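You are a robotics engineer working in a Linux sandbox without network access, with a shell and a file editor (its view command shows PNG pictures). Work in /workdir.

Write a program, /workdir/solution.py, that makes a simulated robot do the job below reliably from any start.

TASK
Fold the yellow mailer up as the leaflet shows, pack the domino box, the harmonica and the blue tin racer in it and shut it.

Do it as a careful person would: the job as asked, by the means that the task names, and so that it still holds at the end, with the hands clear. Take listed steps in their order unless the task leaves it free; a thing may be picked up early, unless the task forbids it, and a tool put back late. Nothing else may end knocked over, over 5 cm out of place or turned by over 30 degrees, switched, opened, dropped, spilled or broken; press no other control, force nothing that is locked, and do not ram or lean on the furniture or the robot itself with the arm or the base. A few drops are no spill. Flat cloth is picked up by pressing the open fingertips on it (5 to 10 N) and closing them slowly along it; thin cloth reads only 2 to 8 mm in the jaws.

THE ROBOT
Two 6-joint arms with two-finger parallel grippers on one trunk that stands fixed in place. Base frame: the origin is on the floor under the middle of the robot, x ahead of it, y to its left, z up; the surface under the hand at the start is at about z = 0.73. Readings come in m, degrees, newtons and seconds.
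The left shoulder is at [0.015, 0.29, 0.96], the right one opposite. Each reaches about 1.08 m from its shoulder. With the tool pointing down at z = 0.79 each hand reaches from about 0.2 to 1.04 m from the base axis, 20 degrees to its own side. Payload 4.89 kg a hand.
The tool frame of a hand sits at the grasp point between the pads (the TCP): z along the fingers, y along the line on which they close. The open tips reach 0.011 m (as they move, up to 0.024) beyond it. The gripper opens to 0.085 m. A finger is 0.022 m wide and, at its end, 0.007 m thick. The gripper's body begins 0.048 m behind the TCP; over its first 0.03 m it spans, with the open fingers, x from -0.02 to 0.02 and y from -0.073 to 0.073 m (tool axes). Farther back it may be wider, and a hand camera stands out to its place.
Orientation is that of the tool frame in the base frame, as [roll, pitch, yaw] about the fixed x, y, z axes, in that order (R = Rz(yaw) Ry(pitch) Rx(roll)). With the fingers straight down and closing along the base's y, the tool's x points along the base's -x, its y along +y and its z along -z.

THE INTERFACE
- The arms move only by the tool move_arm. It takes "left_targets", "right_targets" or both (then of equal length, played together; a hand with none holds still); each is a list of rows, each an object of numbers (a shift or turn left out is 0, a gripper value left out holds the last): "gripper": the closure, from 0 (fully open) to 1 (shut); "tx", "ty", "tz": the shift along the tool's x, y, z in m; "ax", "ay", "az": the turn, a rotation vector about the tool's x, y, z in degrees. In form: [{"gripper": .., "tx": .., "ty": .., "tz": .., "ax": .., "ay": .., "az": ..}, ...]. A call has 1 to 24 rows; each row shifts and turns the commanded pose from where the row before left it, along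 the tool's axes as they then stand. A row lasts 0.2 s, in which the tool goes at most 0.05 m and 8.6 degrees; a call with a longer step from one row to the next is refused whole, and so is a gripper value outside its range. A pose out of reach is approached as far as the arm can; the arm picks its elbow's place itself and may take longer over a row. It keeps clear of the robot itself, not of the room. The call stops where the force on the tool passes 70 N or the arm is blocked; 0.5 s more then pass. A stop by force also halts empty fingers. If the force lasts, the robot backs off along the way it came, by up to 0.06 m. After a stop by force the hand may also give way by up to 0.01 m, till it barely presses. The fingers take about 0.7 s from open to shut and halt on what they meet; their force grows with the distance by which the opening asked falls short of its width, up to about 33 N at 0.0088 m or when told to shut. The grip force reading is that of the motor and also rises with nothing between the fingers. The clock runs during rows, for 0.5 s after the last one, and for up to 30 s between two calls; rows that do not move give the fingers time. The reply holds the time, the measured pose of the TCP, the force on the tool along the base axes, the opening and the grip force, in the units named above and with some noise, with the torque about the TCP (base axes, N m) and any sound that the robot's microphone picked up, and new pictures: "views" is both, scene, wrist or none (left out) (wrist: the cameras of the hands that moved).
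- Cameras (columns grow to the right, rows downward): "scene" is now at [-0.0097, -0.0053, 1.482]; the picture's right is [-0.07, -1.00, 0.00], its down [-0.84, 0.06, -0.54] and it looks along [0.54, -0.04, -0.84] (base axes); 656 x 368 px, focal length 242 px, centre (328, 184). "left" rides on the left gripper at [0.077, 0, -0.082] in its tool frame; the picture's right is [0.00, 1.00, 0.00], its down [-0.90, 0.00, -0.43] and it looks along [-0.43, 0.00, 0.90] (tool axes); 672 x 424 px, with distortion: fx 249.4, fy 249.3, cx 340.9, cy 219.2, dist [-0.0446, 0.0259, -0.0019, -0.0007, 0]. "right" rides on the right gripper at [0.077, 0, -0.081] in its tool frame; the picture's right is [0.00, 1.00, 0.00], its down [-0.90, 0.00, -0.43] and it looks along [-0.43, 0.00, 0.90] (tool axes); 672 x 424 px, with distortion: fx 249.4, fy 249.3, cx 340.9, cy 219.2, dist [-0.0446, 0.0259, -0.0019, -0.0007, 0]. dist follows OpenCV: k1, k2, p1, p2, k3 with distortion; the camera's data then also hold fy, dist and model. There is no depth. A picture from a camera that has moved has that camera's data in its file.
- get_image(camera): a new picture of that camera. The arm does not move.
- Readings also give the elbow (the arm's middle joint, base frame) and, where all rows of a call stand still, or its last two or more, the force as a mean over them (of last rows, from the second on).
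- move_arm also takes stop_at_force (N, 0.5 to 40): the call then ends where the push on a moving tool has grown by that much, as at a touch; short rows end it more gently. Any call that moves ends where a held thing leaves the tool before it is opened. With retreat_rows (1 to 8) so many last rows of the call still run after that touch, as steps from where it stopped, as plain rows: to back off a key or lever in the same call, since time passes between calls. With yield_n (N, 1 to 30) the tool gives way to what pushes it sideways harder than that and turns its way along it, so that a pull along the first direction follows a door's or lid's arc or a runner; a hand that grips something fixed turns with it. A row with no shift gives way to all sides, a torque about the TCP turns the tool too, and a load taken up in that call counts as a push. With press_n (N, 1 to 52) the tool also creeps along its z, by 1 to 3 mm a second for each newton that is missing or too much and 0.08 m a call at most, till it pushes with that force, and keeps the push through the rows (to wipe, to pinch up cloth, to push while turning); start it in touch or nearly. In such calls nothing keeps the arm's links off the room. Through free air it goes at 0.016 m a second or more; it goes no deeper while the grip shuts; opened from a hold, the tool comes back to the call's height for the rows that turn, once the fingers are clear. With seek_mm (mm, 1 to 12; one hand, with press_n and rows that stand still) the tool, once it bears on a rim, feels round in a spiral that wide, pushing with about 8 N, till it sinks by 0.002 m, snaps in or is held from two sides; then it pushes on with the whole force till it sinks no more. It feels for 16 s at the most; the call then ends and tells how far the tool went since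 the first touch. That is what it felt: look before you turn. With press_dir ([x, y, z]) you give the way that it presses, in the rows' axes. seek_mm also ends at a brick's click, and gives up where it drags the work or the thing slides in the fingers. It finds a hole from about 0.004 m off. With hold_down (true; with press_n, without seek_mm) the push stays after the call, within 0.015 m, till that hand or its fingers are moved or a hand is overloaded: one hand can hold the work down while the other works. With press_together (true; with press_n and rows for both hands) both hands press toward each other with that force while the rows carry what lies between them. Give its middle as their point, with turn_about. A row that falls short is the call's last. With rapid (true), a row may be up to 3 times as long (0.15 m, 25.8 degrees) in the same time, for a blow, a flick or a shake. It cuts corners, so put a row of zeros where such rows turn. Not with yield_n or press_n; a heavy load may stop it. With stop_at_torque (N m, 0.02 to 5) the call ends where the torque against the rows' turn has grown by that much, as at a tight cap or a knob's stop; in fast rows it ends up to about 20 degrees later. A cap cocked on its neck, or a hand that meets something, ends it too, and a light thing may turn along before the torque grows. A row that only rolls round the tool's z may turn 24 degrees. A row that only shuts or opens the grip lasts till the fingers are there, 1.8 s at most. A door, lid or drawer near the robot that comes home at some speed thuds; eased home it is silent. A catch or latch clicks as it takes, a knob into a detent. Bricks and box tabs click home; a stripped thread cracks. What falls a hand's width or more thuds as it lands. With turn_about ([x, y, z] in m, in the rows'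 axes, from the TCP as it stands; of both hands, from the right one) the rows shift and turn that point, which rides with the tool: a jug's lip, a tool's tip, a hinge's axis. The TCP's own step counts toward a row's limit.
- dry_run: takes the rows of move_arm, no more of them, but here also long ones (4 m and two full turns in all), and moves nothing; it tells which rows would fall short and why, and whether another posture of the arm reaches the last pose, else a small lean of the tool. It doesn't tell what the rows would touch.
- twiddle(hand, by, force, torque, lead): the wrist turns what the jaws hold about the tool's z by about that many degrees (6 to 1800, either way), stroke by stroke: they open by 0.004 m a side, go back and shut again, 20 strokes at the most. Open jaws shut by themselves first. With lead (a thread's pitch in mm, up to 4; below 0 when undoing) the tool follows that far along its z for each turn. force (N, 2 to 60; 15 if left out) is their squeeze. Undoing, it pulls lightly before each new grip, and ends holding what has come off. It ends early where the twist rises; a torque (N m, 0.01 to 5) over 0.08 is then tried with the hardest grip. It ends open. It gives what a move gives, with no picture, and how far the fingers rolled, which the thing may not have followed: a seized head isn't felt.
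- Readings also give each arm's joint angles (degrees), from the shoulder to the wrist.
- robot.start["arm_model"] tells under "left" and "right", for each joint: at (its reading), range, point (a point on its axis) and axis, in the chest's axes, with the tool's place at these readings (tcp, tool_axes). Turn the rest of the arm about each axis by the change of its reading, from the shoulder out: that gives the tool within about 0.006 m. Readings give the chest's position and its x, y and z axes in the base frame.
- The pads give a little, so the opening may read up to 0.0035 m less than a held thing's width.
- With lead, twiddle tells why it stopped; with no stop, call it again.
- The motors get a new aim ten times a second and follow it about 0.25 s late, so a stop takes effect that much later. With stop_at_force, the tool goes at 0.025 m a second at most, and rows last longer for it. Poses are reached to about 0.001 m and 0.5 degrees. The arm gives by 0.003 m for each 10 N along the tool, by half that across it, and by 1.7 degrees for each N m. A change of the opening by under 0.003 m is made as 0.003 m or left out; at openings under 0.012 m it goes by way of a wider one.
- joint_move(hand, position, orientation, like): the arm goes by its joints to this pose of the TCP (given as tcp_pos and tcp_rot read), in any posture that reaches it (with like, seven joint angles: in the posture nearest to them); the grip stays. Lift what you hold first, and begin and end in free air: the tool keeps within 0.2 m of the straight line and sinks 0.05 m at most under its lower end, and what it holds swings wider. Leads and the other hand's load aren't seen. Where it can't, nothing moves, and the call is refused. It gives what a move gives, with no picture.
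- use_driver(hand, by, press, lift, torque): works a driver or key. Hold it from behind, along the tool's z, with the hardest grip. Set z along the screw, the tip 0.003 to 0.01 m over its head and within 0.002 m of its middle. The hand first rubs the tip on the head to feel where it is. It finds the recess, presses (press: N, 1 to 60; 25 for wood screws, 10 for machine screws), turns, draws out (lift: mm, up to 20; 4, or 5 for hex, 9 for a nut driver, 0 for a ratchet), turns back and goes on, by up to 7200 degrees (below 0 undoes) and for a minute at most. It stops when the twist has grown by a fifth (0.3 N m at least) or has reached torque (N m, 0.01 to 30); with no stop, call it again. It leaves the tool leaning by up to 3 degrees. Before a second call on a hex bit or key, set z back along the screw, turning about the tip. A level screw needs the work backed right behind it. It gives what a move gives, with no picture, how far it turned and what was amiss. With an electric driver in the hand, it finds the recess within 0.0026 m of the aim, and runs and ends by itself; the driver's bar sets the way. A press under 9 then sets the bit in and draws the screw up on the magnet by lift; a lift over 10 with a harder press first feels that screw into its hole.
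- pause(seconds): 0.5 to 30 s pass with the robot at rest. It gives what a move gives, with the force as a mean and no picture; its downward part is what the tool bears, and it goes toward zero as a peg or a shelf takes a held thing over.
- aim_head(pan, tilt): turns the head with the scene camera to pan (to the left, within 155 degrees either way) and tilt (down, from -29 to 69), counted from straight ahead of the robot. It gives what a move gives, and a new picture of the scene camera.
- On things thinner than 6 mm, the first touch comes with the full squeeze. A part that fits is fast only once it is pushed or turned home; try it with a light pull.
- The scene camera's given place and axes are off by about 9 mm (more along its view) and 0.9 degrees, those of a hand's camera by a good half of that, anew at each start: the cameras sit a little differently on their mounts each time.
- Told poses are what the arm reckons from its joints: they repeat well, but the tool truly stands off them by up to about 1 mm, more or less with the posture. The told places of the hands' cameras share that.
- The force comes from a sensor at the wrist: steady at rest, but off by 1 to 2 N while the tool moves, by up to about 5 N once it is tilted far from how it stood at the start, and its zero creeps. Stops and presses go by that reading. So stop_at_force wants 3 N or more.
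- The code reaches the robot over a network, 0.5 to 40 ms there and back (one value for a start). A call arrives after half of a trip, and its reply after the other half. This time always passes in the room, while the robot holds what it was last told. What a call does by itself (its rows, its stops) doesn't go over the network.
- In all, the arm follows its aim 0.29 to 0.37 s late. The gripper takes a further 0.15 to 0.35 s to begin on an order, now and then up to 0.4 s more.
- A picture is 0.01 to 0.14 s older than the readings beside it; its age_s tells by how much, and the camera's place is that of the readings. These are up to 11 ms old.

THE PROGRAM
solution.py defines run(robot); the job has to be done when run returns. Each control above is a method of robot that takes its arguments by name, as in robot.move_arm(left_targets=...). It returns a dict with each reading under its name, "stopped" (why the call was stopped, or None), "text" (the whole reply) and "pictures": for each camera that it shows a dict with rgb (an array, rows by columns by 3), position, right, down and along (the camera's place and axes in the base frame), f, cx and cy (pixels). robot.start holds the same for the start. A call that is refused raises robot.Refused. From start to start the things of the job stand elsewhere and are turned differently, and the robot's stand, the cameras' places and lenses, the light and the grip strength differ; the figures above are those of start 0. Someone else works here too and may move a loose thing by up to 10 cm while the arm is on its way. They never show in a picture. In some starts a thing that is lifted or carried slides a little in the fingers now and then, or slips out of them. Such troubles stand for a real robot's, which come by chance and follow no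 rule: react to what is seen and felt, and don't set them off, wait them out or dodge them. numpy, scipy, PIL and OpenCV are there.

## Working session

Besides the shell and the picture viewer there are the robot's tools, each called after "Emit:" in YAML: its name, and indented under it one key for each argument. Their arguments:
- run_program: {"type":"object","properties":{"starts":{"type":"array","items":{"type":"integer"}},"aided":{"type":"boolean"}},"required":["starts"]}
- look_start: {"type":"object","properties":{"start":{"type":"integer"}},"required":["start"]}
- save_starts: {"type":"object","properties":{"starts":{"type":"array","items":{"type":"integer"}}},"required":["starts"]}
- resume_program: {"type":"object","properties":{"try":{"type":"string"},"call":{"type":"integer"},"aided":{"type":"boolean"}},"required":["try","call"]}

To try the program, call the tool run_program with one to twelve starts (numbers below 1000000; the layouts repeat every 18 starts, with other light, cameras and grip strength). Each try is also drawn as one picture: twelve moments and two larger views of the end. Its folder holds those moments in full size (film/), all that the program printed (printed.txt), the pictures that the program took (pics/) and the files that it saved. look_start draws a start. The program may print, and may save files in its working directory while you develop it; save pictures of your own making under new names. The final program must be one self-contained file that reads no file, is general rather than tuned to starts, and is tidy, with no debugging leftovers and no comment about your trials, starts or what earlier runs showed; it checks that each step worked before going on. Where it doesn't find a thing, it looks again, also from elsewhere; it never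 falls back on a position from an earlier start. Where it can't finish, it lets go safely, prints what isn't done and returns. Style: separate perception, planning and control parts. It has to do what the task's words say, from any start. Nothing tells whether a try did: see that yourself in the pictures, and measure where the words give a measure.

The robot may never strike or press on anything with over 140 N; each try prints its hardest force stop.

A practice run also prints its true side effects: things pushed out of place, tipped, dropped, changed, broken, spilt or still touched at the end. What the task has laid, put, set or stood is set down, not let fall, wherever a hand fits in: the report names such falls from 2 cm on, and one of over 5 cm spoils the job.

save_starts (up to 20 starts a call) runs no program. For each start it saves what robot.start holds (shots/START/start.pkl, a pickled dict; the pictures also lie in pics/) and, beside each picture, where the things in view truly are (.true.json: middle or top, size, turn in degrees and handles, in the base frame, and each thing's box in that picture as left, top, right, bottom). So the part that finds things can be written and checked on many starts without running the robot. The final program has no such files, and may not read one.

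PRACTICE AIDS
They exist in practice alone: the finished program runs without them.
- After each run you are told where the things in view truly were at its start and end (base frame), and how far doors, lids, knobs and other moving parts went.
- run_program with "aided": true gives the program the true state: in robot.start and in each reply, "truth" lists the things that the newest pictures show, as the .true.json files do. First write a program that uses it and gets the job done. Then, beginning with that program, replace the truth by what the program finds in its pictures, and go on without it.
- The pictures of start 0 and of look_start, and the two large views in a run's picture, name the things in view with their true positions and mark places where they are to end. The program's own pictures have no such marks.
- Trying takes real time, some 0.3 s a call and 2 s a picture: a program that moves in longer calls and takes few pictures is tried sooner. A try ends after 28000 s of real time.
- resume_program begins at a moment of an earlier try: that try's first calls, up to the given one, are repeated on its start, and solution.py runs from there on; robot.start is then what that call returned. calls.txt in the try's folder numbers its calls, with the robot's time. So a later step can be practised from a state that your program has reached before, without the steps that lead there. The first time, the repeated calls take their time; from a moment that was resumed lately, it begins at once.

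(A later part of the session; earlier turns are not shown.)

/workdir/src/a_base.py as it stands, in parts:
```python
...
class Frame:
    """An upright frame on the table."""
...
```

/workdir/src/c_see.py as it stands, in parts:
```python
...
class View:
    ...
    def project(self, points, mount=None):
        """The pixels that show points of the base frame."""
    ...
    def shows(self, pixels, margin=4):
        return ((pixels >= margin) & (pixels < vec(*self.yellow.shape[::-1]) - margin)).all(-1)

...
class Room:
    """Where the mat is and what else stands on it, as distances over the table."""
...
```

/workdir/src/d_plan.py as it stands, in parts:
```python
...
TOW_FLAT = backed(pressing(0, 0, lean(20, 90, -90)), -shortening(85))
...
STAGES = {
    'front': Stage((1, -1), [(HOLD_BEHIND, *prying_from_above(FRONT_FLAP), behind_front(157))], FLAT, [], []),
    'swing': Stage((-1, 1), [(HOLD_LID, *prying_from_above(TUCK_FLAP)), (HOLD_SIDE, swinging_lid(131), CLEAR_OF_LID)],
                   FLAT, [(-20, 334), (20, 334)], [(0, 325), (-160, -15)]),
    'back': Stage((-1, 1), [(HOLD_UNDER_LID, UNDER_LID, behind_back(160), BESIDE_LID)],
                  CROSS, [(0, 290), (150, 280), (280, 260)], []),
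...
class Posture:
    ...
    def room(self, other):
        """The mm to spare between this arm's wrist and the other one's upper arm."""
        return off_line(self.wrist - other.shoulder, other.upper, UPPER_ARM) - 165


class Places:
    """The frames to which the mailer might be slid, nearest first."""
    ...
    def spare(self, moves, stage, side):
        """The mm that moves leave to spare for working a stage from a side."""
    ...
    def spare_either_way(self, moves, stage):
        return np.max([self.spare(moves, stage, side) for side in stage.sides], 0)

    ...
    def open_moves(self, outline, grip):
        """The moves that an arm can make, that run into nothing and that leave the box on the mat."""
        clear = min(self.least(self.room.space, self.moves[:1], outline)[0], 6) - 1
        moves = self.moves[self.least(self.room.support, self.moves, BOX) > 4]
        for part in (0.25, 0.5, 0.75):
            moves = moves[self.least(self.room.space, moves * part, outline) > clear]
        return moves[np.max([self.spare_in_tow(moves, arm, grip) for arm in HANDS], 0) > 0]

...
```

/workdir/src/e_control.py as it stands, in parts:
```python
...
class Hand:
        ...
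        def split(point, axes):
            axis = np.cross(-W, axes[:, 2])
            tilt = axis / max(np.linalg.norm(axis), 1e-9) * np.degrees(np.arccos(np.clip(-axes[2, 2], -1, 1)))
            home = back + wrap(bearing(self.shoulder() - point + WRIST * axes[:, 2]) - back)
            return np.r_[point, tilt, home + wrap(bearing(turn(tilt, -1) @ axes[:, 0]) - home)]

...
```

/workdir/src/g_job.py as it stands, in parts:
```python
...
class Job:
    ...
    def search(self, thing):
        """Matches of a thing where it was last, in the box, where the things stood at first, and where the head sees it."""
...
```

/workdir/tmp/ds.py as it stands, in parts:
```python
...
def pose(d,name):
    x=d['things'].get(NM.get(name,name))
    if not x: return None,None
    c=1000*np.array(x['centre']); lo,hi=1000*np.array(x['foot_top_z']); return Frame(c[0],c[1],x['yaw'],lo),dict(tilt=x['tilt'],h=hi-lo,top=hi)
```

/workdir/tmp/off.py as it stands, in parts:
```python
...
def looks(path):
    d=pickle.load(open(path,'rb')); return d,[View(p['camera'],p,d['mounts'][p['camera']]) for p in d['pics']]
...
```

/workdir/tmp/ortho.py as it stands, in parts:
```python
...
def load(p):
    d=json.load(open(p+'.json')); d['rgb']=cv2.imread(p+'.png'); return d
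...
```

```bash
cd /workdir; sed -n '/^class View/,/^def fit/p' src/c_see.py | head -90; echo ...; sed -n '/^def recognise/,$p' src/c_see.py
```

```text
class View:
    """A picture with the camera that took it. The mount is the camera's error: a shift and a turn in its own axes."""

    def __init__(self, camera, picture, mount):
        self.camera, self.mount, self.rgb = camera, mount, picture['rgb'].astype(np.float32)
        self.position = 1000 * np.array(picture['position'])
        self.axes = np.array([picture[axis] for axis in ('right', 'down', 'along')])
        self.focal, self.centre = vec(picture['f'], picture.get('fy', picture['f'])), vec(picture['cx'], picture['cy'])
        self.distortion = picture.get('dist', np.zeros(5))
        red, green, blue = cv2.GaussianBlur(self.rgb, (0, 0), 0.7).transpose(2, 0, 1)
        self.warmth = red - blue
        self.yellow = np.clip((self.warmth / (red + green + blue + 20) - 0.2) / 0.07, 0, 1) * (green > 0.55 * red)
        self.green = ((green - red) / (red + green + blue + 110) > 0.042) & (green > blue)

    def project(self, points, mount=None):
        """The pixels that show points of the base frame."""
        mount = self.mount if mount is None else mount
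        x, y, z = np.moveaxis(((points - self.position) @ self.axes.T - mount[:3]) @ turn(mount[3:], 1), -1, 0)
        z = np.maximum(z, 0.35 * np.hypot(x, y) + 1e-6)
        x, y = x / z, y / z
        (k1, k2, p1, p2, k3), r = self.distortion, x * x + y * y
        radial = 1 + r * (k1 + r * (k2 + r * k3))
        bent = x * radial + 2 * p1 * x * y + p2 * (r + 2 * x * x), y * radial + p1 * (r + 2 * y * y) + 2 * p2 * x * y
        return np.stack(bent, -1) * self.focal + self.centre

    def shows(self, pixels, margin=4):
        return ((pixels >= margin) & (pixels < vec(*self.yellow.shape[::-1]) - margin)).all(-1)

    def cover(self, frame, shape):
        """The pixels that the mailer covers."""
        mask = np.zeros(self.yellow.shape, np.uint8)
        for slab in shape.slabs:
            cv2.fillPoly(mask, [np.int32(self.project(frame.to_base(slab)) * 16)], 1, shift=4)
        return mask

    def silhouette(self, frame, shape):
        """The edge points that stand against the background: their numbers, their faces, pixels and normals."""
        eye = frame.from_base(self.position) - shape.edge
        across = np.cross(eye, np.cross(shape.faces, shape.outward))
        across /= np.linalg.norm(across, axis=1, keepdims=True)
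        across *= np.sign((across * shape.outward).sum(1, keepdims=True))
        face = np.sign((across * shape.faces).sum(1, keepdims=True)) * CARD / 2
        points = shape.edge + face * shape.faces
        pixels = self.project(frame.to_base(points))
        along = self.project(frame.to_base(points + np.cross(shape.faces, shape.outward))) - pixels
        normals = along[:, ::-1] * (1, -1) / (np.linalg.norm(along, axis=1, keepdims=True) + 1e-9)
        normals *= np.sign(((self.project(frame.to_base(points + across)) - pixels) * normals).sum(1, keepdims=True))
        mask = self.cover(frame, shape).astype(np.float32)
        free = sample(mask, pixels[:, None] + normals[:, None] * vec(2, 4, 6)[:, None]).max(1) < 0.1
        numbers = np.flatnonzero(free & self.shows(pixels, 8))
        return numbers, face[numbers], pixels[numbers], normals[numbers]

    def edges(self, pixels, normals, reach):
        """How far along their normals yellow card ends, nearest to pixels; nan where it does not."""
        steps = np.arange(-reach - 4, reach + 4.1, 0.5)
        line = pixels[:, None] + normals[:, None] * steps[:, None]
        yellow, warmth = sample(self.yellow, line), sample(self.warmth, line)
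        ends = (yellow[:, 2:-14] + yellow[:, 4:-12] > 1.4) & (yellow[:, 12:-4] + yellow[:, 14:-2] < 0.6)
        ends &= (yellow[:, 7:-9] >= 0.5) & (yellow[:, 8:-8] < 0.5) & self.shows(line[:, 8:-8])
        at = np.where(ends, np.abs(steps[8:-8]), 99).argmin(1)[:, None] + np.arange(2, 14)
        fall = np.maximum(-np.diff(np.take_along_axis(warmth, at, 1)), 0) ** 2 + 1e-6
        return np.where(ends.any(1), (fall * (steps[at][:, 1:] - 0.25)).sum(1) / fall.sum(1), np.nan)


def search(views, frame, shape, radius, swing):
    """The frame within a radius and a swing of the given one in which the shape best covers what is yellow."""
    shifts = np.arange(-radius, radius + 1, radius / 11)
    grid = np.stack(np.meshgrid(shifts, shifts, 0), -1).reshape(-1, 1, 3)
    yaws = np.arange(-swing, swing + 0.1, min(swing / 4, 7.5))
    scores = np.zeros((len(yaws), len(grid)))
    for view in views:
        numbers = view.silhouette(frame, shape)[0][::3]
        ring = shape.edge[numbers] + 14 * shape.outward[numbers]
        points = np.vstack([shape.inside[::2], ring])
        weights = np.r_[np.ones(len(points) - len(ring)), -np.ones(len(ring))]
        for score, yaw in zip(scores, yaws):
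            pixels = view.project(frame.to_base(points @ turn(W, yaw).T + grid))
            score += sample(view.yellow, pixels) @ weights
    best_yaw, best = np.unravel_index(scores.argmax(), scores.shape)
    return frame.moved(*grid[best, 0, :2], yaws[best_yaw])


def fit(views, frame, angles, creases=(), cameras=(), reaches=(12, 6, 3, 3)):
...
def recognise(views, frame, angles, states, creases):
    """Tells in which of some states the mailer is, the first being the likeliest, and fits its frame and some creases."""
    def likeliest(place):
        costs = [misfit(views, place, {**angles, **state}).sum() + 4 * (state is not states[0]) for state in states]
        return fit(views, place, {**angles, **states[np.argmin(costs)]}, creases)[:2]

    found = [likeliest(frame)]
    if misfit(views, *found[0])[0] > ASTRAY:
        for guess in ({**angles, **states[0]}, angles):
            shape = Shape(guess)
            found.append(likeliest(search(views, search(views, frame, shape, 130, 45), shape, 22, 8)))
    best = min(found, key=lambda candidate: misfit(views, *candidate).sum())
    if misfit(views, *best)[0] > 4 * ASTRAY:
        raise Failed('the mailer does not look as it should')
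    return best


def table_map(view, image, level=0.0):
    """An image of a view as seen from above, with a pixel for each 4 mm of the table, and those pixels' places."""
    places = np.stack(np.meshgrid(np.arange(100, 1200, 4.0), np.arange(-800, 800, 4.0), TABLE + level, indexing='ij'), -1)[:, :, 0]
    pixels = view.project(places).astype(np.float32)
    return cv2.remap(image.astype(np.float32), pixels, None, cv2.INTER_LINEAR), places


def find_blank(view):
    """The frame of the flat blank, or None."""
    yellow, places = table_map(view, view.yellow)
    count, labels, stats, _ = cv2.connectedComponentsWithStats(cv2.erode(np.uint8(yellow > 0.5), np.ones((3, 3))))
    if count < 2:
        return None
    x, y, _ = places[labels == 1 + stats[1:, cv2.CC_STAT_AREA].argmax()].mean(0)
    flat = Shape({})
    frame = search([view], search([view], Frame(x, y, -90), flat, 110, 180), flat, 22, 8)
    frame, _, share = fit([view], frame, {}, reaches=(5, 3))
    return frame if share > 0.3 else None


class Eyes:
    """Takes pictures, and keeps what is known of how the cameras sit."""

    def __init__(self, robot):
        self.robot, self.mounts = robot, {camera: np.zeros(6) for camera in MOUNT_ERRORS}

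    def look(self, *cameras):
        return [View(camera, self.robot.get_image(camera=camera)['pictures'][camera], self.mounts[camera])
                for camera in cameras or self.mounts]


class Room:
    """Where the mat is and what else stands on it, as distances over the table."""

    def __init__(self, view, frame):
        green, places = table_map(view, view.green)
        blank = table_map(view, view.cover(frame, Shape({})))[0] > 0.5
        green = cv2.morphologyEx(np.uint8(green > 0.5), cv2.MORPH_CLOSE, np.ones((3, 3)))
        free = cv2.morphologyEx(green, cv2.MORPH_OPEN, np.ones((4, 4))) | cv2.dilate(np.uint8(blank), np.ones((7, 7)))
        labels = cv2.connectedComponents(free)[1]
        corners = cv2.findNonZero(green * (labels == np.median(labels[blank])))
        if corners is None:
            raise Failed('the mat under the mailer is not to be seen')
        mat = cv2.fillConvexPoly(np.zeros_like(green), cv2.convexHull(corners), 1)
        taken = cv2.morphologyEx(cv2.erode(mat, np.ones((5, 5))) * (1 - free), cv2.MORPH_OPEN, np.ones((4, 4)))
        self.corner = places[0, 0]
        self.support, self.space = (4 * cv2.distanceTransform(mask, cv2.DIST_L2, 5) for mask in (mat, 1 - taken))

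    def avoid(self, point, radius):
        """Counts what lies within a radius of a point as taken."""
        cells = np.moveaxis(np.indices(self.space.shape), 0, -1)
        self.space = np.clip(np.linalg.norm(4 * cells - (point - self.corner)[:2], axis=-1) - radius, 0, self.space)

    def at(self, distances, points):
        return sample(distances, (points - self.corner)[..., 1::-1] / 4)
```

```bash
cd /workdir; cat tmp/ed.py tmp/lk.py tmp/ds.py | head -90; python3 - <<'P'
import re
t=open('runs/064/log.txt').read()
print(len(t)); print([m.start() for m in re.finditer('== step 0',t)])
P
ls runs | tail -12
```

```text
def sub(path,*pairs):
    path='/workdir/src/'+path; s=open(path).read()
    for a,b in pairs:
        assert s.count(a)==1,(path,a,s.count(a)); s=s.replace(a,b)
    open(path,'w').write(s)
def cut(path,a,b,new):
    path='/workdir/src/'+path; s=open(path).read(); assert s.count(a)==1,(a,s.count(a)); i=s.index(a); k=s.index(b,i) if b else len(s)
    open(path,'w').write(s[:i]+new+s[k:])
# montage of dev looks: lk.py out cols RUN:CALL[:k] ...
import sys,pickle,cv2,numpy as np,glob
out,cols,*fs=sys.argv[1:]; cols=int(cols); ims=[]
for f in fs:
    r,c,*k=f.split(':'); d=pickle.load(open(glob.glob(f'/workdir/runs/{r.replace("_","_start")}/look{int(c):03d}.pkl')[0],'rb')); im=d['pics'][int(k[0]) if k else 0]['rgb'][:,:,::-1]
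    c=np.zeros((300,520,3),np.uint8); x=im[:300,76:596] if im.shape[0]>400 else im[30:330,68:588]; c[:]=x
    cv2.putText(c,f,(4,16),0,.5,(0,0,0),3); cv2.putText(c,f,(4,16),0,.5,(255,255,255),1); ims.append(c)
while len(ims)%cols: ims.append(ims[0]*0)
cv2.imwrite('/workdir/tmp/'+out,np.vstack([np.hstack(ims[i:i+cols]) for i in range(0,len(ims),cols)]))
# dataset of hand pictures with the true places of the things
from off import *
NM={'racer':'blue tin racer'}
def entries(pattern,tags=None):
    for run in sorted(glob.glob('/workdir/runs/'+pattern)):
        for f in sorted(glob.glob(run+'/look*.pkl')):
            d=pickle.load(open(f,'rb'))
            if tags and not set(tags)&set(d['tag']): continue
            if len(d['pics'])!=1 or d['pics'][0]['camera']=='scene': continue
            d,(v,)=looks(f); yield f[14:].replace('/look','#')[:-4],d,v
def pose(d,name):
    x=d['things'].get(NM.get(name,name))
    if not x: return None,None
    c=1000*np.array(x['centre']); lo,hi=1000*np.array(x['foot_top_z']); return Frame(c[0],c[1],x['yaw'],lo),dict(tilt=x['tilt'],h=hi-lo,top=hi)
063_start101
063_start102
063_start105
063_start16
063_start3
063_start8
064_start101
064_start102
064_start105
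064_start110
064_start111
064_start112Traceback (most recent call last):
  File "<stdin>", line 2, in <module>
FileNotFoundError: [Errno 2] No such file or directory: 'runs/064/log.txt'
```

```bash
cd /workdir; sed -n '/== step 0 /,/== step 2 /p' runs/064_start110/log.txt | cut -c1-170 | grep -E "^(==|FAILED|=-|#[0-9]+ (tow|bear))" | head -60
```

```text
== step 0 finding the blank #0
=- #15 survey at 412,200,-100 moved 0.0 err [ 0.2 -0.3] 0.5 bare 0 cpu 0.0 
=- #15 survey at 412,200,-100 moved 0.1 err [ 0.2 -0.3] 0.5 bare 0 cpu 0.0 
=- #15 see s560 r0 q1.2 (309,236,-34) e-1,6 | h0 q1.0 (278,158,-20) e2,10
== step 1 the front wall #15
#17 tow        39 l [ 0.2 -4.9  2.2] e [ 0.2 -0.4  0.6] 0.4 F [ 0. -1. -1.] w85.2/0   
#18 bear       41 l [ 0.1 -4.6 -6.4] e [ 0.1 -0.1  4. ] 0.4 F [ 0. -3. 17.] w85.6/0 tab 241.6,0.9  
#19 tow        43 l [20.8  8.5 -7.1] e [-1.3  0.5  3.3] 1.0 F [-4. -2. 14.] w86.4/1   
#20 tow        44 l [22.3  7.7 88.9] e [ 0.2 -0.2 -0.7] 0.3 F [ 0.  0. -1.] w85.2/0   
== #25 settle at 430,211,-97 moved 46.8 err [-0.  -0.7] -0.4 bare 0 cpu 1.8 
#29 tow        63 l [ 0.5 -4.7  2.3] e [ 0.5 -0.2  0.7] 0.3 F [ 0.  0. -1.] w84.8/0   
#30 bear       64 l [ 0.4 -3.9 -6.2] e [0.4 0.6 4.3] 0.2 F [-0. -4. 15.] w85.6/1 tab 241.6,1.2  
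#31 bear       65 l [ 0.4 -3.9 -6.3] e [0.4 0.6 5.4] 0.2 F [ 0. -6. 19.] w85.6/2 tab 241.6,1.2  
#32 tow        68 l [ 8.6 -3.7 -7. ] e [-1.9  0.6  4.7] 1.1 F [-5. -4. 14.] w86.8/2   
#33 tow        69 l [10.6 -3.7 87.9] e [ 0.1  0.6 -0.4] 0.1 F [ 0. -1. -2.] w84.8/0   
== #38 settle at 434,216,-95 moved 39.5 err [-0.9  0.2] 0.4 bare 0 cpu 1.8 
#42 tow        87 l [-0.2 -6.1  2.4] e [-0.2 -1.6  0.8] 0.4 F [-1.  0.  0.] w85.2/0   
#43 bear       89 l [ 0.3 -3.9 -6.3] e [0.3 0.6 4.1] 0.5 F [ 1. -3. 11.] w85.6/0 tab 241.6,1.2  
#44 bear       90 l [ 0.3 -3.9 -6.5] e [0.3 0.6 6.6] 0.5 F [ 1. -7. 22.] w85.6/0 tab 241.6,1.2  
#45 tow        92 l [ 9.1  8.4 -7.8] e [-1.8  0.8  5.4] 0.9 F [-5. -4. 17.] w87.2/2   
#46 tow        93 l [11.1  8.2 87.1] e [0.3 0.5 0.3] 0.3 F [ 1.  0. -1.] w85.2/0   
== #51 settle at 444,221,-93 moved 27.9 err [-0.1 -0. ] -0.3 bare 0 cpu 0.1 
#55 tow        110 l [ 0.8 -5.1  1.7] e [ 0.8 -0.6  0.1] 0.3 F [ 0. -0. -0.] w85.2/0   
#56 bear       111 l [ 0.5 -4.4 -6.4] e [0.5 0.1 4. ] 0.3 F [-0. -3. 13.] w85.6/0 tab 241.6,1.4  
#57 bear       112 l [ 0.4 -4.4 -6.6] e [0.4 0.1 5.9] 0.4 F [ 0. -5. 19.] w85.6/1 tab 241.6,1.4  
#58 tow        114 l [-2.5 -4.1 -7.6] e [-1.3  0.2  4.9] 0.9 F [-2. -3. 14.] w87.2/2   
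#59 tow        116 l [-1.3 -4.9 87.4] e [-0.1 -0.5 -0.1] 0.3 F [ 0.  0. -0.] w85.2/0   
== #64 settle at 444,221,-93 moved 26.7 err [-0.4  0.1] -0.1 bare 0 cpu 1.6 
FAILED #64 the front wall there is no place within reach to work on the mailer
== #71 front_is_up at 444,221,-93 moved 0.2 err [-0.3  0. ] -0.0 bare 0 cpu 0.2 front=1/0
#73 tow        135 l [-0.  -4.1  2.3] e [-0.   0.4  0.7] 0.4 F [ 0.  0. -1.] w85.2/0   
#74 bear       137 l [ 0.1 -3.8 -6.1] e [0.1 0.7 4.3] 0.1 F [ 1. -3. 13.] w85.6/1 tab 241.6,1.4  
#75 bear       138 l [-0.  -3.8 -6.3] e [-0.   0.7  6.3] 0.0 F [ 1. -5. 19.] w85.6/0 tab 241.6,1.4  
#76 tow        140 l [-3.1 -3.5 -7.5] e [-1.9  0.8  5. ] 1.1 F [-3. -3. 14.] w87.2/1   
#77 tow        141 l [-1.5 -3.8 87.1] e [-0.4  0.6 -0.4] 0.2 F [ 0.  1. -1.] w85.2/0   
== #82 settle at 444,220,-93 moved 26.0 err [-0.5 -0.1] -0.1 bare 0 cpu 1.8 
#86 tow        160 l [ 0.7 -5.   1.5] e [ 0.7 -0.5 -0. ] 0.3 F [-1. -0. -0.] w85.2/0   
#87 bear       161 l [ 0.2 -4.6 -6.4] e [ 0.2 -0.   4.1] 0.1 F [ 2. -2. 13.] w85.6/0 tab 241.6,1.4  
#88 bear       162 l [ 0.1 -4.5 -6.6] e [0.1 0.  5.7] 0.1 F [ 2. -4. 19.] w85.6/1 tab 241.6,1.4  
#89 tow        164 l [-2.3 -4.5 -7.7] e [-1.1 -0.1  4.6] 1.1 F [-2. -3. 15.] w87.2/1   
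#90 tow        165 l [-1.4 -4.9 87.6] e [-0.2 -0.6 -0.1] 0.3 F [ 0.  0. -1.] w85.2/0   
== #95 settle at 444,221,-93 moved 26.0 err [-0.4 -0.2] -0.1 bare 0 cpu 1.8 
#99 tow        184 l [ 0.2 -4.5  1.9] e [ 0.2 -0.   0.3] 0.3 F [-0. -0. -1.] w85.2/0   
#100 bear       185 l [ 0.1 -4.9 -6.2] e [ 0.1 -0.4  4.2] 0.2 F [ 0. -3. 13.] w85.6/0 tab 241.6,1.4  
#101 bear       186 l [ 0.1 -4.9 -6.4] e [ 0.1 -0.3  5.9] 0.2 F [ 1. -4. 20.] w85.6/0 tab 241.6,1.4  
#102 tow        188 l [-2.3 -4.9 -7.3] e [-1.2 -0.6  5. ] 1.1 F [-1. -3. 15.] w86.8/1   
#103 tow        189 l [-1.  -5.  87.5] e [ 0.1 -0.6 -0.2] 0.1 F [-0.  1. -0.] w85.2/0   
== #108 settle at 444,220,-93 moved 26.0 err [-0.6 -0.2] -0.1 bare 0 cpu 1.9 
#112 tow        208 l [-0.1 -4.6  1.7] e [-0.1 -0.1  0.1] 0.2 F [-1.  0. -1.] w85.2/0   
#113 bear       209 l [-0.4 -4.7 -6.2] e [-0.4 -0.2  4.2] 0.3 F [ 2. -4. 16.] w85.6/0 tab 241.6,1.4  
#114 tow        212 l [-1.7 -4.8 -6.6] e [-0.5 -0.4  3.8] 0.9 F [-2. -4. 12.] w86.4/0   
#115 tow        213 l [-0.9 -4.  88.8] e [ 0.3  0.4 -0.8] 0.3 F [ 1.  0. -1.] w85.2/0   
== #120 settle at 444,221,-93 moved 26.0 err [-0.4 -0.2] -0.2 bare 0 cpu 1.8 
=- #127 hold_down at 444,221,-93 moved 0.4 err [-0.2 -0.1] -0.2 bare 0 cpu 0.1 
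== #149 front_is_up at 444,221,-93 moved 0.4 err [-0.3 -0. ] -0.1 bare 0 cpu 0.2 front=93/91
== step 2 lifting the lid #149
```

```bash
cd /workdir; for f in runs/05[0-9]_*/log.txt runs/06*/log.txt; do sed -n '/== step 1 /,/== step [4-9] /p' $f | grep -E "^== #[0-9]+ settle|^== step|^#[0-9]+ bear" | awk -v f=$(dirname $f | sed 's/runs.//') '/step/{s=$3} /settle/{printf "%s:s%s:%s ", f, s, $7}'; done | fold -w 200; cd tmp; python3 lk.py a.png 2 064_110:22:0 064_110:61:0 2>&1 | tail -1; ls ../runs/064_start110/look0[0-6]*
```

```text
051_start18:s2:1.5 051_start51:s2:0.9 051_start52:s3:1.5 055_start20:s1:13.1 055_start22:s2:1.1 055_start28:s1:24.2 055_start28:s1:22.0 055_start28:s1:10.2 055_start31:s2:1.7 055_start35:s2:1.7 059_st
art28:s1:25.7 059_start28:s1:21.9 059_start28:s1:22.1 059_start28:s1:25.9 059_start28:s1:28.4 059_start28:s1:20.3 059_start28:s1:24.0 059_start42:s1:18.2 059_start42:s1:11.5 059_start42:s1:16.1 059_st
art42:s1:15.4 059_start57:s1:20.8 059_start57:s1:19.2 059_start57:s1:15.1 059_start57:s1:11.8 059_start65:s2:0.6 059_start65:s2:0.9 059_start65:s2:2.1 059_start65:s2:1.4 059_start65:s2:1.9 060_start57
:s1:21.0 060_start57:s1:2.8 061_start28:s1:25.2 061_start28:s1:21.5 061_start28:s1:22.4 061_start28:s1:11.2 061_start57:s1:21.4 061_start57:s1:1.1 064_start102:s2:3.3 064_start105:s2:0.6 064_start110:
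s1:46.8 064_start110:s1:39.5 064_start110:s1:27.9 064_start110:s1:26.7 064_start110:s1:26.0 064_start110:s1:26.0 064_start110:s1:26.0 064_start110:s1:26.0 064_start111:s1:19.9 064_start111:s1:1.4 064_
start112:s2:0.3 IndexError: list index out of range
../runs/064_start110/look004.pkl
../runs/064_start110/look008.pkl
../runs/064_start110/look012.pkl
../runs/064_start110/look015.pkl
../runs/064_start110/look025.pkl
../runs/064_start110/look038.pkl
../runs/064_start110/look051.pkl
../runs/064_start110/look064.pkl
```

```bash
cd /workdir/tmp; cat off.py; cat > t40.py <<'P'
from off import *
import re
seen={}
for f in sorted(glob.glob('/workdir/runs/0[56]*/log.txt')):
    m=re.search(r'== step 1 .* #(\d+)',open(f).read())
    if not m: continue
    n=int(re.search(r'start(\d+)',f).group(1)); p=f[:-7]+'state%03d.pkl'%int(m.group(1))
    try: s=pickle.load(open(p,'rb'))
    except Exception: continue
    seen[n]=s
for n in sorted(seen,key=lambda n:(n%18,n)):
    s=seen[n]; room=Room.__new__(Room); room.__dict__={k:np.float32(v) for k,v in s['room'].items()}
    P=Places(Frame(*s['frame']),room); st=STAGES['front']
    now=[P.spare(P.moves[:1],st,side)[0] for side in st.sides]
    if max(now)>5: print(n%18,n,'ok %.0f'%max(now),end='; '); continue
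    mv=P.open_moves(st.outline,TOW_FLAT); sp=P.spare_either_way(mv,st); t=mv[:,2]==0
    print('\n',n%18,n,np.round(s['frame']),np.round(now),'trans',mv[t][sp[t].argmax()],sp[t].max().round(),'first>6',mv[t][sp[t]>6][:1],'any',mv[sp.argmax()],sp.max().round())
P
python3 t40.py
```

```text
import sys,pickle,json,time,glob,os; sys.path.insert(0,'/workdir')
from solution import *
def lv(path,mounts):
    path=path[:-4] if path.endswith('.png') else path
    d=json.load(open(path+'.json')); d['rgb']=cv2.imread(path+'.png')[:,:,::-1]; c=path.split('_')[-1]
    return View(c,d,mounts[c])
def zm(): return {c:np.zeros(6) for c in ('scene','left','right')}
def ortho(v,frame,ur,vr,s,w):
    Uu,Vv=np.meshgrid(np.arange(ur[0],ur[1],1/s),np.arange(vr[1],vr[0],-1/s))
    px=v.project(frame.to_base(np.stack([Uu,Vv,Uu*0+w],-1))).astype(np.float32)
    return cv2.remap(v.rgb,px,None,cv2.INTER_CUBIC)
def draw(v,frame,angles,s=1):
    im=cv2.resize(np.uint8(v.rgb[:,:,::-1]),None,fx=s,fy=s,interpolation=cv2.INTER_CUBIC); sh=Shape(angles)
    n,f,px,nr=v.silhouette(frame,sh); o=v.edges(px,nr,3)
    for p,e in zip(px,o): cv2.circle(im,tuple(np.int32((p+.5)*s)),1,(0,0,255) if not abs(e)<1.5 else (255,0,0),-1)
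    return im
def looks(path):
    d=pickle.load(open(path,'rb')); return d,[View(p['camera'],p,d['mounts'][p['camera']]) for p in d['pics']]
def truth(i):
    d={}
    for f in glob.glob(f'/workdir/shots/{i}/pics/*.true.json'):
        t=json.load(open(f)); t=t['things'] if isinstance(t,dict) else t
        d.update({x['name']:x for x in t})
    return d

 0 18 [ 378.  152. -102.] [-15. -28.] trans [72.  0.  0.] 23.0 first>6 [[36. 12.  0.]] any [-108.   36.  -50.] 37.0

 2 20 [ 411.  201. -101.] [-27. -37.] trans [12. 48.  0.] 16.0 first>6 [[24. 36.  0.]] any [-72.  12.  50.] 63.0

 2 110 [ 412.  200. -100.] [-26. -35.] trans [12. 48.  0.] 18.0 first>6 [[36. 24.  0.]] any [-72.  12.  50.] 63.0

 3 57 [ 440.  200. -104.] [-20. -12.] trans [60. 24.  0.] 33.0 first>6 [[ 0. 24.  0.]] any [ 48. -12.  35.] 66.0

 3 111 [ 440.  204. -104.] [-21. -14.] trans [60. 24.  0.] 33.0 first>6 [[ 0. 24.  0.]] any [ 48. -12.  35.] 67.0
4 22 ok 10; 4 112 ok 10; 6 42 ok 22; 6 60 ok 21; 7 61 ok 64; 8 62 ok 54; 9 27 ok 14; 
 10 28 [ 393.  200. -101.] [-35. -53.] trans [-72.  96.   0.] 23.0 first>6 [[48. 36.  0.]] any [-72.  72.  50.] 90.0
11 65 ok 19; 11 101 ok 28; 12 66 ok 14; 12 102 ok 13; 13 31 ok 47; 
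 15 51 [346. 203. -75.] [  4. -41.] trans [-12.  84.   0.] 6.0 first>6 [] any [-12.  36.  40.] 27.0
15 105 ok 5; 16 34 ok 17; 16 52 ok 18; 16 70 ok 17; 
 17 35 [418. 101. -89.] [1. 1.] trans [-36. -24.   0.] 29.0 first>6 [[-12.   0.   0.]] any [-204.  -12.   50.] 54.0
```

```bash
cd /workdir; for f in $(grep -l "left the tool" runs/*/log.txt); do grep -B3 -A1 "left the tool" $f | grep -E "^#" | grep -E -B2 "(pick|travel|stow|lower|carry).*left the tool" | grep -v "^--" | cut -c1-150 | sed "s/^/$(echo $f | cut -c6-17) /"; done | grep -v "^064" | cut -c1-165 | head -50; grep -c "" runs/*/log.txt | wc -l
```

```text
61sed: -e expression #1, char 16: unknown option to 's'
sed: -e expression #1, char 18: unknown option to 's'
sed: -e expression #1, char 18: unknown option to 's'
sed: -e expression #1, char 16: unknown option to 's'
sed: -e expression #1, char 16: unknown option to 's'
sed: -e expression #1, char 18: unknown option to 's'
sed: -e expression #1, char 18: unknown option to 's'
sed: -e expression #1, char 18: unknown option to 's'
sed: -e expression #1, char 18: unknown option to 's'
sed: -e expression #1, char 18: unknown option to 's'
sed: -e expression #1, char 18: unknown option to 's'
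sed: -e expression #1, char 18: unknown option to 's'
sed: -e expression #1, char 18: unknown option to 's'
sed: -e expression #1, char 18: unknown option to 's'
sed: -e expression #1, char 18: unknown option to 's'
sed: -e expression #1, char 18: unknown option to 's'
sed: -e expression #1, char 18: unknown option to 's'
sed: -e expression #1, char 18: unknown option to 's'
sed: -e expression #1, char 18: unknown option to 's'
sed: -e expression #1, char 18: unknown option to 's'
sed: -e expression #1, char 18: unknown option to 's'
sed: -e expression #1, char 18: unknown option to 's'
sed: -e expression #1, char 18: unknown option to 's'
sed: -e expression #1, char 18: unknown option to 's'
sed: -e expression #1, char 18: unknown option to 's'
sed: -e expression #1, char 18: unknown option to 's'
sed: -e expression #1, char 18: unknown option to 's'
sed: -e expression #1, char 18: unknown option to 's'
sed: -e expression #1, char 18: unknown option to 's'
sed: -e expression #1, char 18: unknown option to 's'
sed: -e expression #1, char 18: unknown option to 's'
sed: -e expression #1, char 18: unknown option to 's'
sed: -e expression #1, char 18: unknown option to 's'
sed: -e expression #1, char 18: unknown option to 's'
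sed: -e expression #1, char 18: unknown option to 's'
sed: -e expression #1, char 18: unknown option to 's'
sed: -e expression #1, char 16: unknown option to 's'
```

```bash
cd /workdir; python3 - <<'P'
import glob,re
for f in sorted(glob.glob('runs/*/log.txt')):
    L=[l.rstrip() for l in open(f) if l.startswith('#')]
    for i,l in enumerate(L):
        if re.search(r'^#\d+ (pick|travel|stow|lower|carry|pack).*left the tool',l):
            print(f[5:-8]); 
            for x in L[i-2:i+1]: print('   ',re.sub(r' e \[.*?\] [\d.]+ F \[.*?\]','',x)[:130])
P
grep -h -A12 "left the tool" runs/062_start10[0-9]/calls.txt 2>/dev/null | head -3 | cut -c1-200
```

```text
040_start1
    #241 pick       482 r [426.8  28.8  23. ] w54
    #242 pick       484 r [426.6  29.   23.1] w28
    #243 pick       486 r [427.3  29.  107.2] w0 stopped in row 5 (right hand): the held thing left the tool; the comma
040_start1
    #249 pick       495 r [424.2  21.   24. ] w54
    #250 pick       497 r [424.2  21.   24. ] w28
    #251 pick       499 r [424.3  20.8 128.8] w0 stopped in row 6 (right hand): the held thing left the tool; the comma
056_start66
    #271 pick       529 r [386.7 -28.8  15.1] w24.1/30
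    #272 pick       531 r [386.9 -29.2 109.7] w24.1/31
    #273 travel     532 r [333.9 -23.1 111.5] w0.0/23  stopped in row 4 (right hand): the held thing left the tool; the comma
063_start8
    #49 pick       80 r [371.9 116.5  13.1] w62.0/0
    #50 pick       82 r [371.9 116.8  13.2] w24.2/22
    #51 pick       84 r [371.9 116.7  73.3] w0.0/16  stopped in row 3 (right hand): the held thing left the tool; the comma
```

```bash
cd /workdir; python3 - <<'P'
import glob,re
for f in sorted(glob.glob('runs/06[0-4]*/log.txt')):
    L=[l.rstrip() for l in open(f) if l.startswith('#') or 'click' in l]
    for i,l in enumerate(L):
        if re.search(r'^#\d+ (bear|lock_side|pinch|check_pin).*(stopped)',l):
            print(f[5:-8]); 
            for x in L[i-5:i+1]: print('   ',x[:175])
P
echo; for f in runs/064*/log.txt; do grep -E "^#[0-9]+ bear" $f | grep -v "tab 241" | sed -E 's/.*F \[ *([-0-9]+)\. +([-0-9]+)\. +([-0-9]+)\.\].*/\1,\2,\3/' | tr '\n' ' '; echo; done
```

```text
064_start102
    #355 feel       650 l [-107.1  -25.5   70.5] e [-0.6 -0.5 -0.5] 0.2 F [-1. -1.  0.] w0.0/23
    #356 hold       652 l [-107.7  -24.8   62.2] e [-2.5  0.2  6.9] 0.9 F [-6. -4. 24.] w0.0/20
    #357 hold       652 l [-108.5  -24.6   61.7] e [-2.9  1.7  7.6] 1.1 F [-6.  1. 25.] w0.0/19
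    #360 fold_wing  655 r [167.2 104.3 161.4] e [-0.2 -0.2  0.1] 0.2 F [1. 1. 2.] w85.1/0
    #361 fold_wing  657 r [116.8 100.3 120.8] e [ 0.1 -0.4  0.1] 0.5 F [-0.  1. -1.] w85.1/0
    #362 pinch      658 r [117.1 100.8 120.8] e [0. 0. 0.] 0.0 F [ 2.  1. -0.] w3.2/24  stopped in row 1 (left hand): the force on the tool passed its limit a win+=27
064_start111
    #205 lock_side  438 l [ 99.  -24.2  16.7] e [-1.   0.8 -0.3] 0.3 F [-9.  3. -2.] w9.2/27 tab 96.6,3.4  top-=58
    #206 bear       442 l [ 99.2 -23.3  10.3] e [ 0.2  5.2 13.3] 0.8 F [-4. -2. 36.] w9.2/15 tab 96.6,2.4  inn-=113 top-=67
    #207 bear       443 l [ 99.  -22.    8.1] e [-0.   6.5 17.1] 2.1 F [-7.  2. 52.] w9.2/16 tab 96.6,1.1  inn-=102 top-=78
       >> move_arm heard: click, click
    #208 bear       444 l [ 99.1 -21.7   7.5] e [ 0.1  6.8 18.2] 2.3 F [-5. -3. 40.] w9.2/16 tab 96.6,0.5  inn-=97 top-=83 front=88
    #209 bear       445 l [ 99.9 -21.    7.5] e [0. 0. 0.] 0.0 F [-3.  1. -2.] w9.7/16 tab 96.6,-0.1 stopped in row 3 (left hand): the force on the tool passed its limit a inn-=92

2,2,-2 5,-0,38 6,-3,52 8,-3,54 -0,3,30 1,-2,47 1,-3,50 2,1,9 6,0,29 10,0,42 11,-4,55 -1,7,23 2,3,38 3,-0,50 
3,-2,4 2,0,41 2,-1,54 -2,0,41 -1,-6,52 -1,-4,51 -1,-0,65 1,5,30 0,1,47 -1,-1,54 1,2,-13 1,-2,-2 4,3,29 5,0,40 8,-1,54 1,5,24 1,3,37 4,-1,50 
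3,-1,10 -4,3,40 -5,-2,57 -5,1,34 -5,-3,56 1,-0,5 8,2,33 9,1,44 12,-2,57 2,3,26 6,-0,42 9,-3,50 
3,-0,6 -1,-1,40 1,-4,53 -0,2,31 -0,-3,48 3,-0,4 4,2,27 6,-2,40 7,-4,53 8,-5,59 1,3,25 1,-0,38 4,-4,50 
2,-1,2 -4,-2,36 -7,2,52 -5,-3,40 -3,1,-2 1,0,-1 8,3,34 9,2,44 11,-1,54 1,6,24 5,2,38 8,-1,52 
3,-6,12 4,0,42 4,-1,53 4,-2,54 0,3,30 1,1,49 2,-2,4 5,3,32 6,1,42 8,-2,54 1,7,22 4,3,38 6,-1,49 
```

```bash
cd /workdir; python3 - <<'P'
import glob,re,numpy as np
out={'l':[],'r':[]}
for f in sorted(glob.glob('runs/0[56]*/log.txt')):
    for l in open(f):
        m=re.search(r'^#\d+ bear +\d+ (.) \[.*?\] e \[(.*?)\] [\d.]+ F \[(.*?)\]',l)
        if m:
            e=np.array(m.group(2).split(),float); F=np.array(m.group(3).split(),float)
            if e[2]>14: out[m.group(1)].append((e[2],F[2],F[2]/e[2]))
for k,v in out.items():
    v=np.array(v); print(k,len(v)); print(np.percentile(v,[0,5,25,50,75,95,100],axis=0).round(2))
P
grep -B12 -A3 "^#362" runs/064_start102/log.txt | grep -v "^#35[3-9]" | cut -c1-260 | tail -8; sed -n '360,364p' runs/064_start102/calls.txt | cut -c1-300
```

```text
l 111
[[14.3  28.    1.88]
 [14.95 35.5   2.02]
 [16.4  48.    2.76]
 [17.7  52.    2.93]
 [18.35 54.    3.08]
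 [23.4  58.    3.34]
 [25.1  67.    3.5 ]]
r 114
[[14.1  29.    1.85]
 [15.   32.    2.02]
 [16.52 41.    2.33]
 [18.25 47.5   2.49]
 [20.8  51.75  2.64]
 [23.3  57.    2.81]
 [25.8  59.    2.97]]
=- #359 hold_down at 492,199,-87 moved 1.6 err [-0.3 -0. ] -0.5 bare 0 cpu 0.1 
#360 fold_wing  655 r [167.2 104.3 161.4] e [-0.2 -0.2  0.1] 0.2 F [1. 1. 2.] w85.1/0   
#361 fold_wing  657 r [116.8 100.3 120.8] e [ 0.1 -0.4  0.1] 0.5 F [-0.  1. -1.] w85.1/0   
   >> move_arm stopped in row 1 (left hand): the force on the tool passed its limit at 70 N (the readings are from after the stop)
#362 pinch      658 r [117.1 100.8 120.8] e [0. 0. 0.] 0.0 F [ 2.  1. -0.] w3.2/24  stopped in row 1 (left hand): the force on the tool passed its limit a win+=27
FAILED #362 the right wing stopped in row 1 (left hand): the force on the tool passed its limit at 70 N (the readings are from after the stop); the commanded pose is now the measured one
#363 withdraw   659 r [116.8 100.7 120.9] e [-0.2 -0.1  0.1] 0.1 F [1. 0. 0.] w3.2/24   
#364 withdraw   661 r [116.9 100.8 120.8] e [-0.2 -0.   0. ] 0.1 F [ 1.  0. -1.] w19.1/0   lid=-41 win+=13
360 655.3 s move_arm
361 656.7 s move_arm
362 658.4 s move_arm
363 659.2 s move_arm
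364 660.9 s move_arm
```

```bash
cd /workdir; grep -A22 "^#364" runs/064_start102/log.txt | grep -E "^(==|=-|FAILED)" | cut -c1-200; grep -E "^== #3[3-5]" runs/064_start102/log.txt | cut -c1-200; python3 - <<'P'
import glob,re
n=0
for f in sorted(glob.glob('runs/0[4-6]*/log.txt')):
    for l in open(f):
        m=re.search(r'^=[=-] #(\d+) (\w+) at .* moved ([\d.]+)',l)
        if m and m.group(2) in('hold_down','carry') and float(m.group(3))>8: print(f[5:-8],l[:90].strip())
P
```

```text
== #372 wing_is_in at 491,197,-87 moved 2.6 err [ 1.3 -0.5] 0.2 bare 0 cpu 0.3 lid=-38/-40 win+=16/11
== #375 wing at 491,197,-87 moved 0.1 err [ 1.3 -0.5] 0.2 bare 0 cpu 0.2 lid=-38/-40
=- #381 hold_down at 491,197,-87 moved 1.3 err [ 0.6 -0.1] -0.1 bare 0 cpu 0.1 
== #353 wing at 492,200,-87 moved 1.1 err [ 0.7 -0.5] -0.2 bare 1 cpu 0.2 lid=-45/-47
043_start14 =- #308 carry at 452,219,-93 moved 13.8 err [1.  1.5] 0.4 bare 0 cpu 0.1
043_start17 =- #229 hold_down at 415,141,-94 moved 8.2 err [ 8.  -0.3] 0.1 bare 21 cpu 0.1
043_start17 =- #276 hold_down at 415,142,-95 moved 18.5 err [18.   0.3] 0.2 bare 98 cpu 1.3
064_start110 =- #502 carry at 431,257,-77 moved 26.4 err [ 0.6 -0.6] 0.4 bare 0 cpu 0.1
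```

```bash
cd /workdir/tmp; cat > t41.py <<'P'
from ds import *
from collections import Counter
for run in sorted(glob.glob('/workdir/runs/06[34]*')):
    rows={}
    for f in sorted(glob.glob(run+'/look*.pkl')):
        d=pickle.load(open(f,'rb'))
        if not {'look_on_table','look_in_box'}&set(d['tag']): continue
        for nm in('domino box','harmonica','racer'):
            P,i=pose(d,nm)
            if P is not None and i['tilt']>20:
                rows.setdefault((nm[0],int(round(i['tilt'],-1)),int(i['h'])),[]).append(int(f[-7:-4]))
    print(run[14:],{k:(v[0],v[-1],len(v)) for k,v in rows.items()})
P
python3 t41.py; sed -n 1,60p t33.py
```

```text
063_start101 {}
063_start102 {}
063_start105 {}
063_start16 {}
063_start3 {}
063_start8 {}
064_start101 {('d', 90, 50): (283, 448, 31), ('h', 180, 21): (413, 773, 58), ('d', 180, 20): (463, 773, 50), ('r', 90, 36): (463, 773, 50)}
064_start102 {}
064_start105 {('r', 170, 29): (380, 387, 3)}
064_start110 {('r', 170, 31): (488, 694, 27), ('h', 90, 28): (578, 694, 15)}
064_start111 {}
064_start112 {('h', 180, 21): (317, 570, 35), ('d', 60, 95): (410, 570, 21), ('r', 160, 44): (410, 570, 21)}
from ds import *
import multiprocessing as mp
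cv2.setNumThreads(1)
exec(open(os.environ.get('SRC','things2.py')).read()); exec(os.environ.get('X',''))
S=pickle.load(open('samples.pkl','rb')); name=sys.argv[1]; box=int(sys.argv[2]); th=next(t for t in THINGS if t.name.startswith(name))
S=[s for s in S if s['box']==box][::int(sys.argv[3])]
def one(i):
    s=S[i]; v=View('right',s['pic'],s['mount']); F=Frame(*s['frame']); P,x=pose(s,th.name); out=[]
    if not P: return out
    if box: c=F.to_base(W*2.7); R=90; ok=lambda Q:(abs(F.from_base(Q)[...,:2])<(84,50)).all(-1)
    else:
        c=v.position+v.axes[2]*(738-v.position[2])/v.axes[2][2]; R=150 if v.position[2]>950 else 100; ok=lambda Q:~in_box(F.from_base(Q)) if not s['flat'] else True
    px=v.project(P.to_base([(-50,0,15),(50,0,15)])); vis=np.linalg.norm(P.origin[:2]-c[:2])<R-10 and v.shows(px,10).all() and (px[:,1].max()<255 or box) and (not box or in_box(F.from_base(P.origin)))
    for k,face in enumerate(th.faces[:int(os.environ.get('NF',9))]):
        if box and hasattr(face,'dark_ends'): face=face._replace(dark_ends=False)
        far=lambda Q:ok(Q)&(np.linalg.norm(Q[...,:2]-P.origin[:2],axis=-1)>40)
        Dm,_=pose(s,'domino box')
        if name[0]!='d' and Dm: far=lambda Q:ok(Q)&(np.linalg.norm(Q[...,:2]-P.origin[:2],axis=-1)>40)&(abs(Dm.from_base(Q)[...,:2])>(48,25)).any(-1)
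        def two(al,r,c):
            co=spot(v,face,c,r,3,np.arange(0,360 if name[0]=='d' else 180,10),al)[0]; return spot(v,face,co.origin,6,1,co.yaw+np.arange(-8,8.1,2))
        Q,sc=two(far,R,c); out.append(('false',k,float(sc),s['n'],Q.origin,Q.yaw,i))
        if vis and (len(th.faces)==1 or k==(60<x['tilt']<120)):
            Q,sc=two(lambda Q:True,15,vec(*P.origin[:2],c[2])); out.append(('true',k,float(sc),s['n'],Q.origin,Q.yaw,i,P.from_base(Q.origin)[:2]))
    return out
with mp.Pool(2) as p: R=sum(p.map(one,range(len(S))),[])
rows=[]
for k in range(len(th.faces)):
    for kind in('true','false'):
        r=sorted([x for x in R if x[0]==kind and x[1]==k],key=lambda x:x[2],reverse=kind=='false')
        if not r: continue
        print(k,kind,len(r),'pct',np.percentile([x[2] for x in r],[5,25,50,75,95]).round(2).tolist(),[(round(x[2],2),x[3][2:3]+x[3][9:]) for x in r[:8]])
        T=[]
        for x in r[:8]:
            s=S[x[6]]; im=np.uint8(np.clip(ortho(View('right',s['pic'],s['mount']),Frame(*x[4][:2],x[5],x[4][2]),(-70,70),(-45,45),1.4,th.faces[k].top),0,255))[:,:,::-1].copy(); cv2.putText(im,f'{x[2]:.2f} {x[3][9:]}',(2,12),0,.42,(255,255,255),1); T.append(im)
        rows.append(np.hstack(T+[T[0]*0]*(8-len(T))))
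cv2.imwrite(os.environ.get('O','a.png'),np.vstack(rows))
```

```bash
cd /workdir/tmp; cat > t42.py <<'P'
from ds import *
T=[]
for r,cs in (('064_start101',range(283,775)),('064_start112',range(410,571))):
    fs=[f for f in sorted(glob.glob(f'/workdir/runs/{r}/look*.pkl')) if int(f[-7:-4]) in cs]
    last=None
    for f in fs:
        d,vs=looks(f); v=vs[0]
        if v.camera=='scene' or not {'look_on_table','look_in_box'}&set(d['tag']): continue
        P,i=pose(d,'domino box'); px=v.project(P.origin+W*i['h'])
        if not v.shows(px,60) or px[1]>270: continue
        key=(tuple((v.position/30).round()),tuple((P.origin/10).round()))
        if key in [t[0] for t in T]: continue
        x,y=np.int32(px); im=np.uint8(np.pad(v.rgb,((90,90),(100,100),(0,0)))[y:y+180,x:x+200,::-1]).copy()
        cv2.putText(im,f'{r[-3:]}:{f[-7:-4]} t{i["tilt"]}',(2,12),0,.42,(255,255,255),1); T.append((key,im))
print(len(T)); I=[t[1] for t in T][:18]
while len(I)%6: I.append(I[0]*0)
cv2.imwrite('a.png',np.vstack([np.hstack(I[i:i+6]) for i in range(0,len(I),6)]))
P
python3 t42.py
```

```text
13
```

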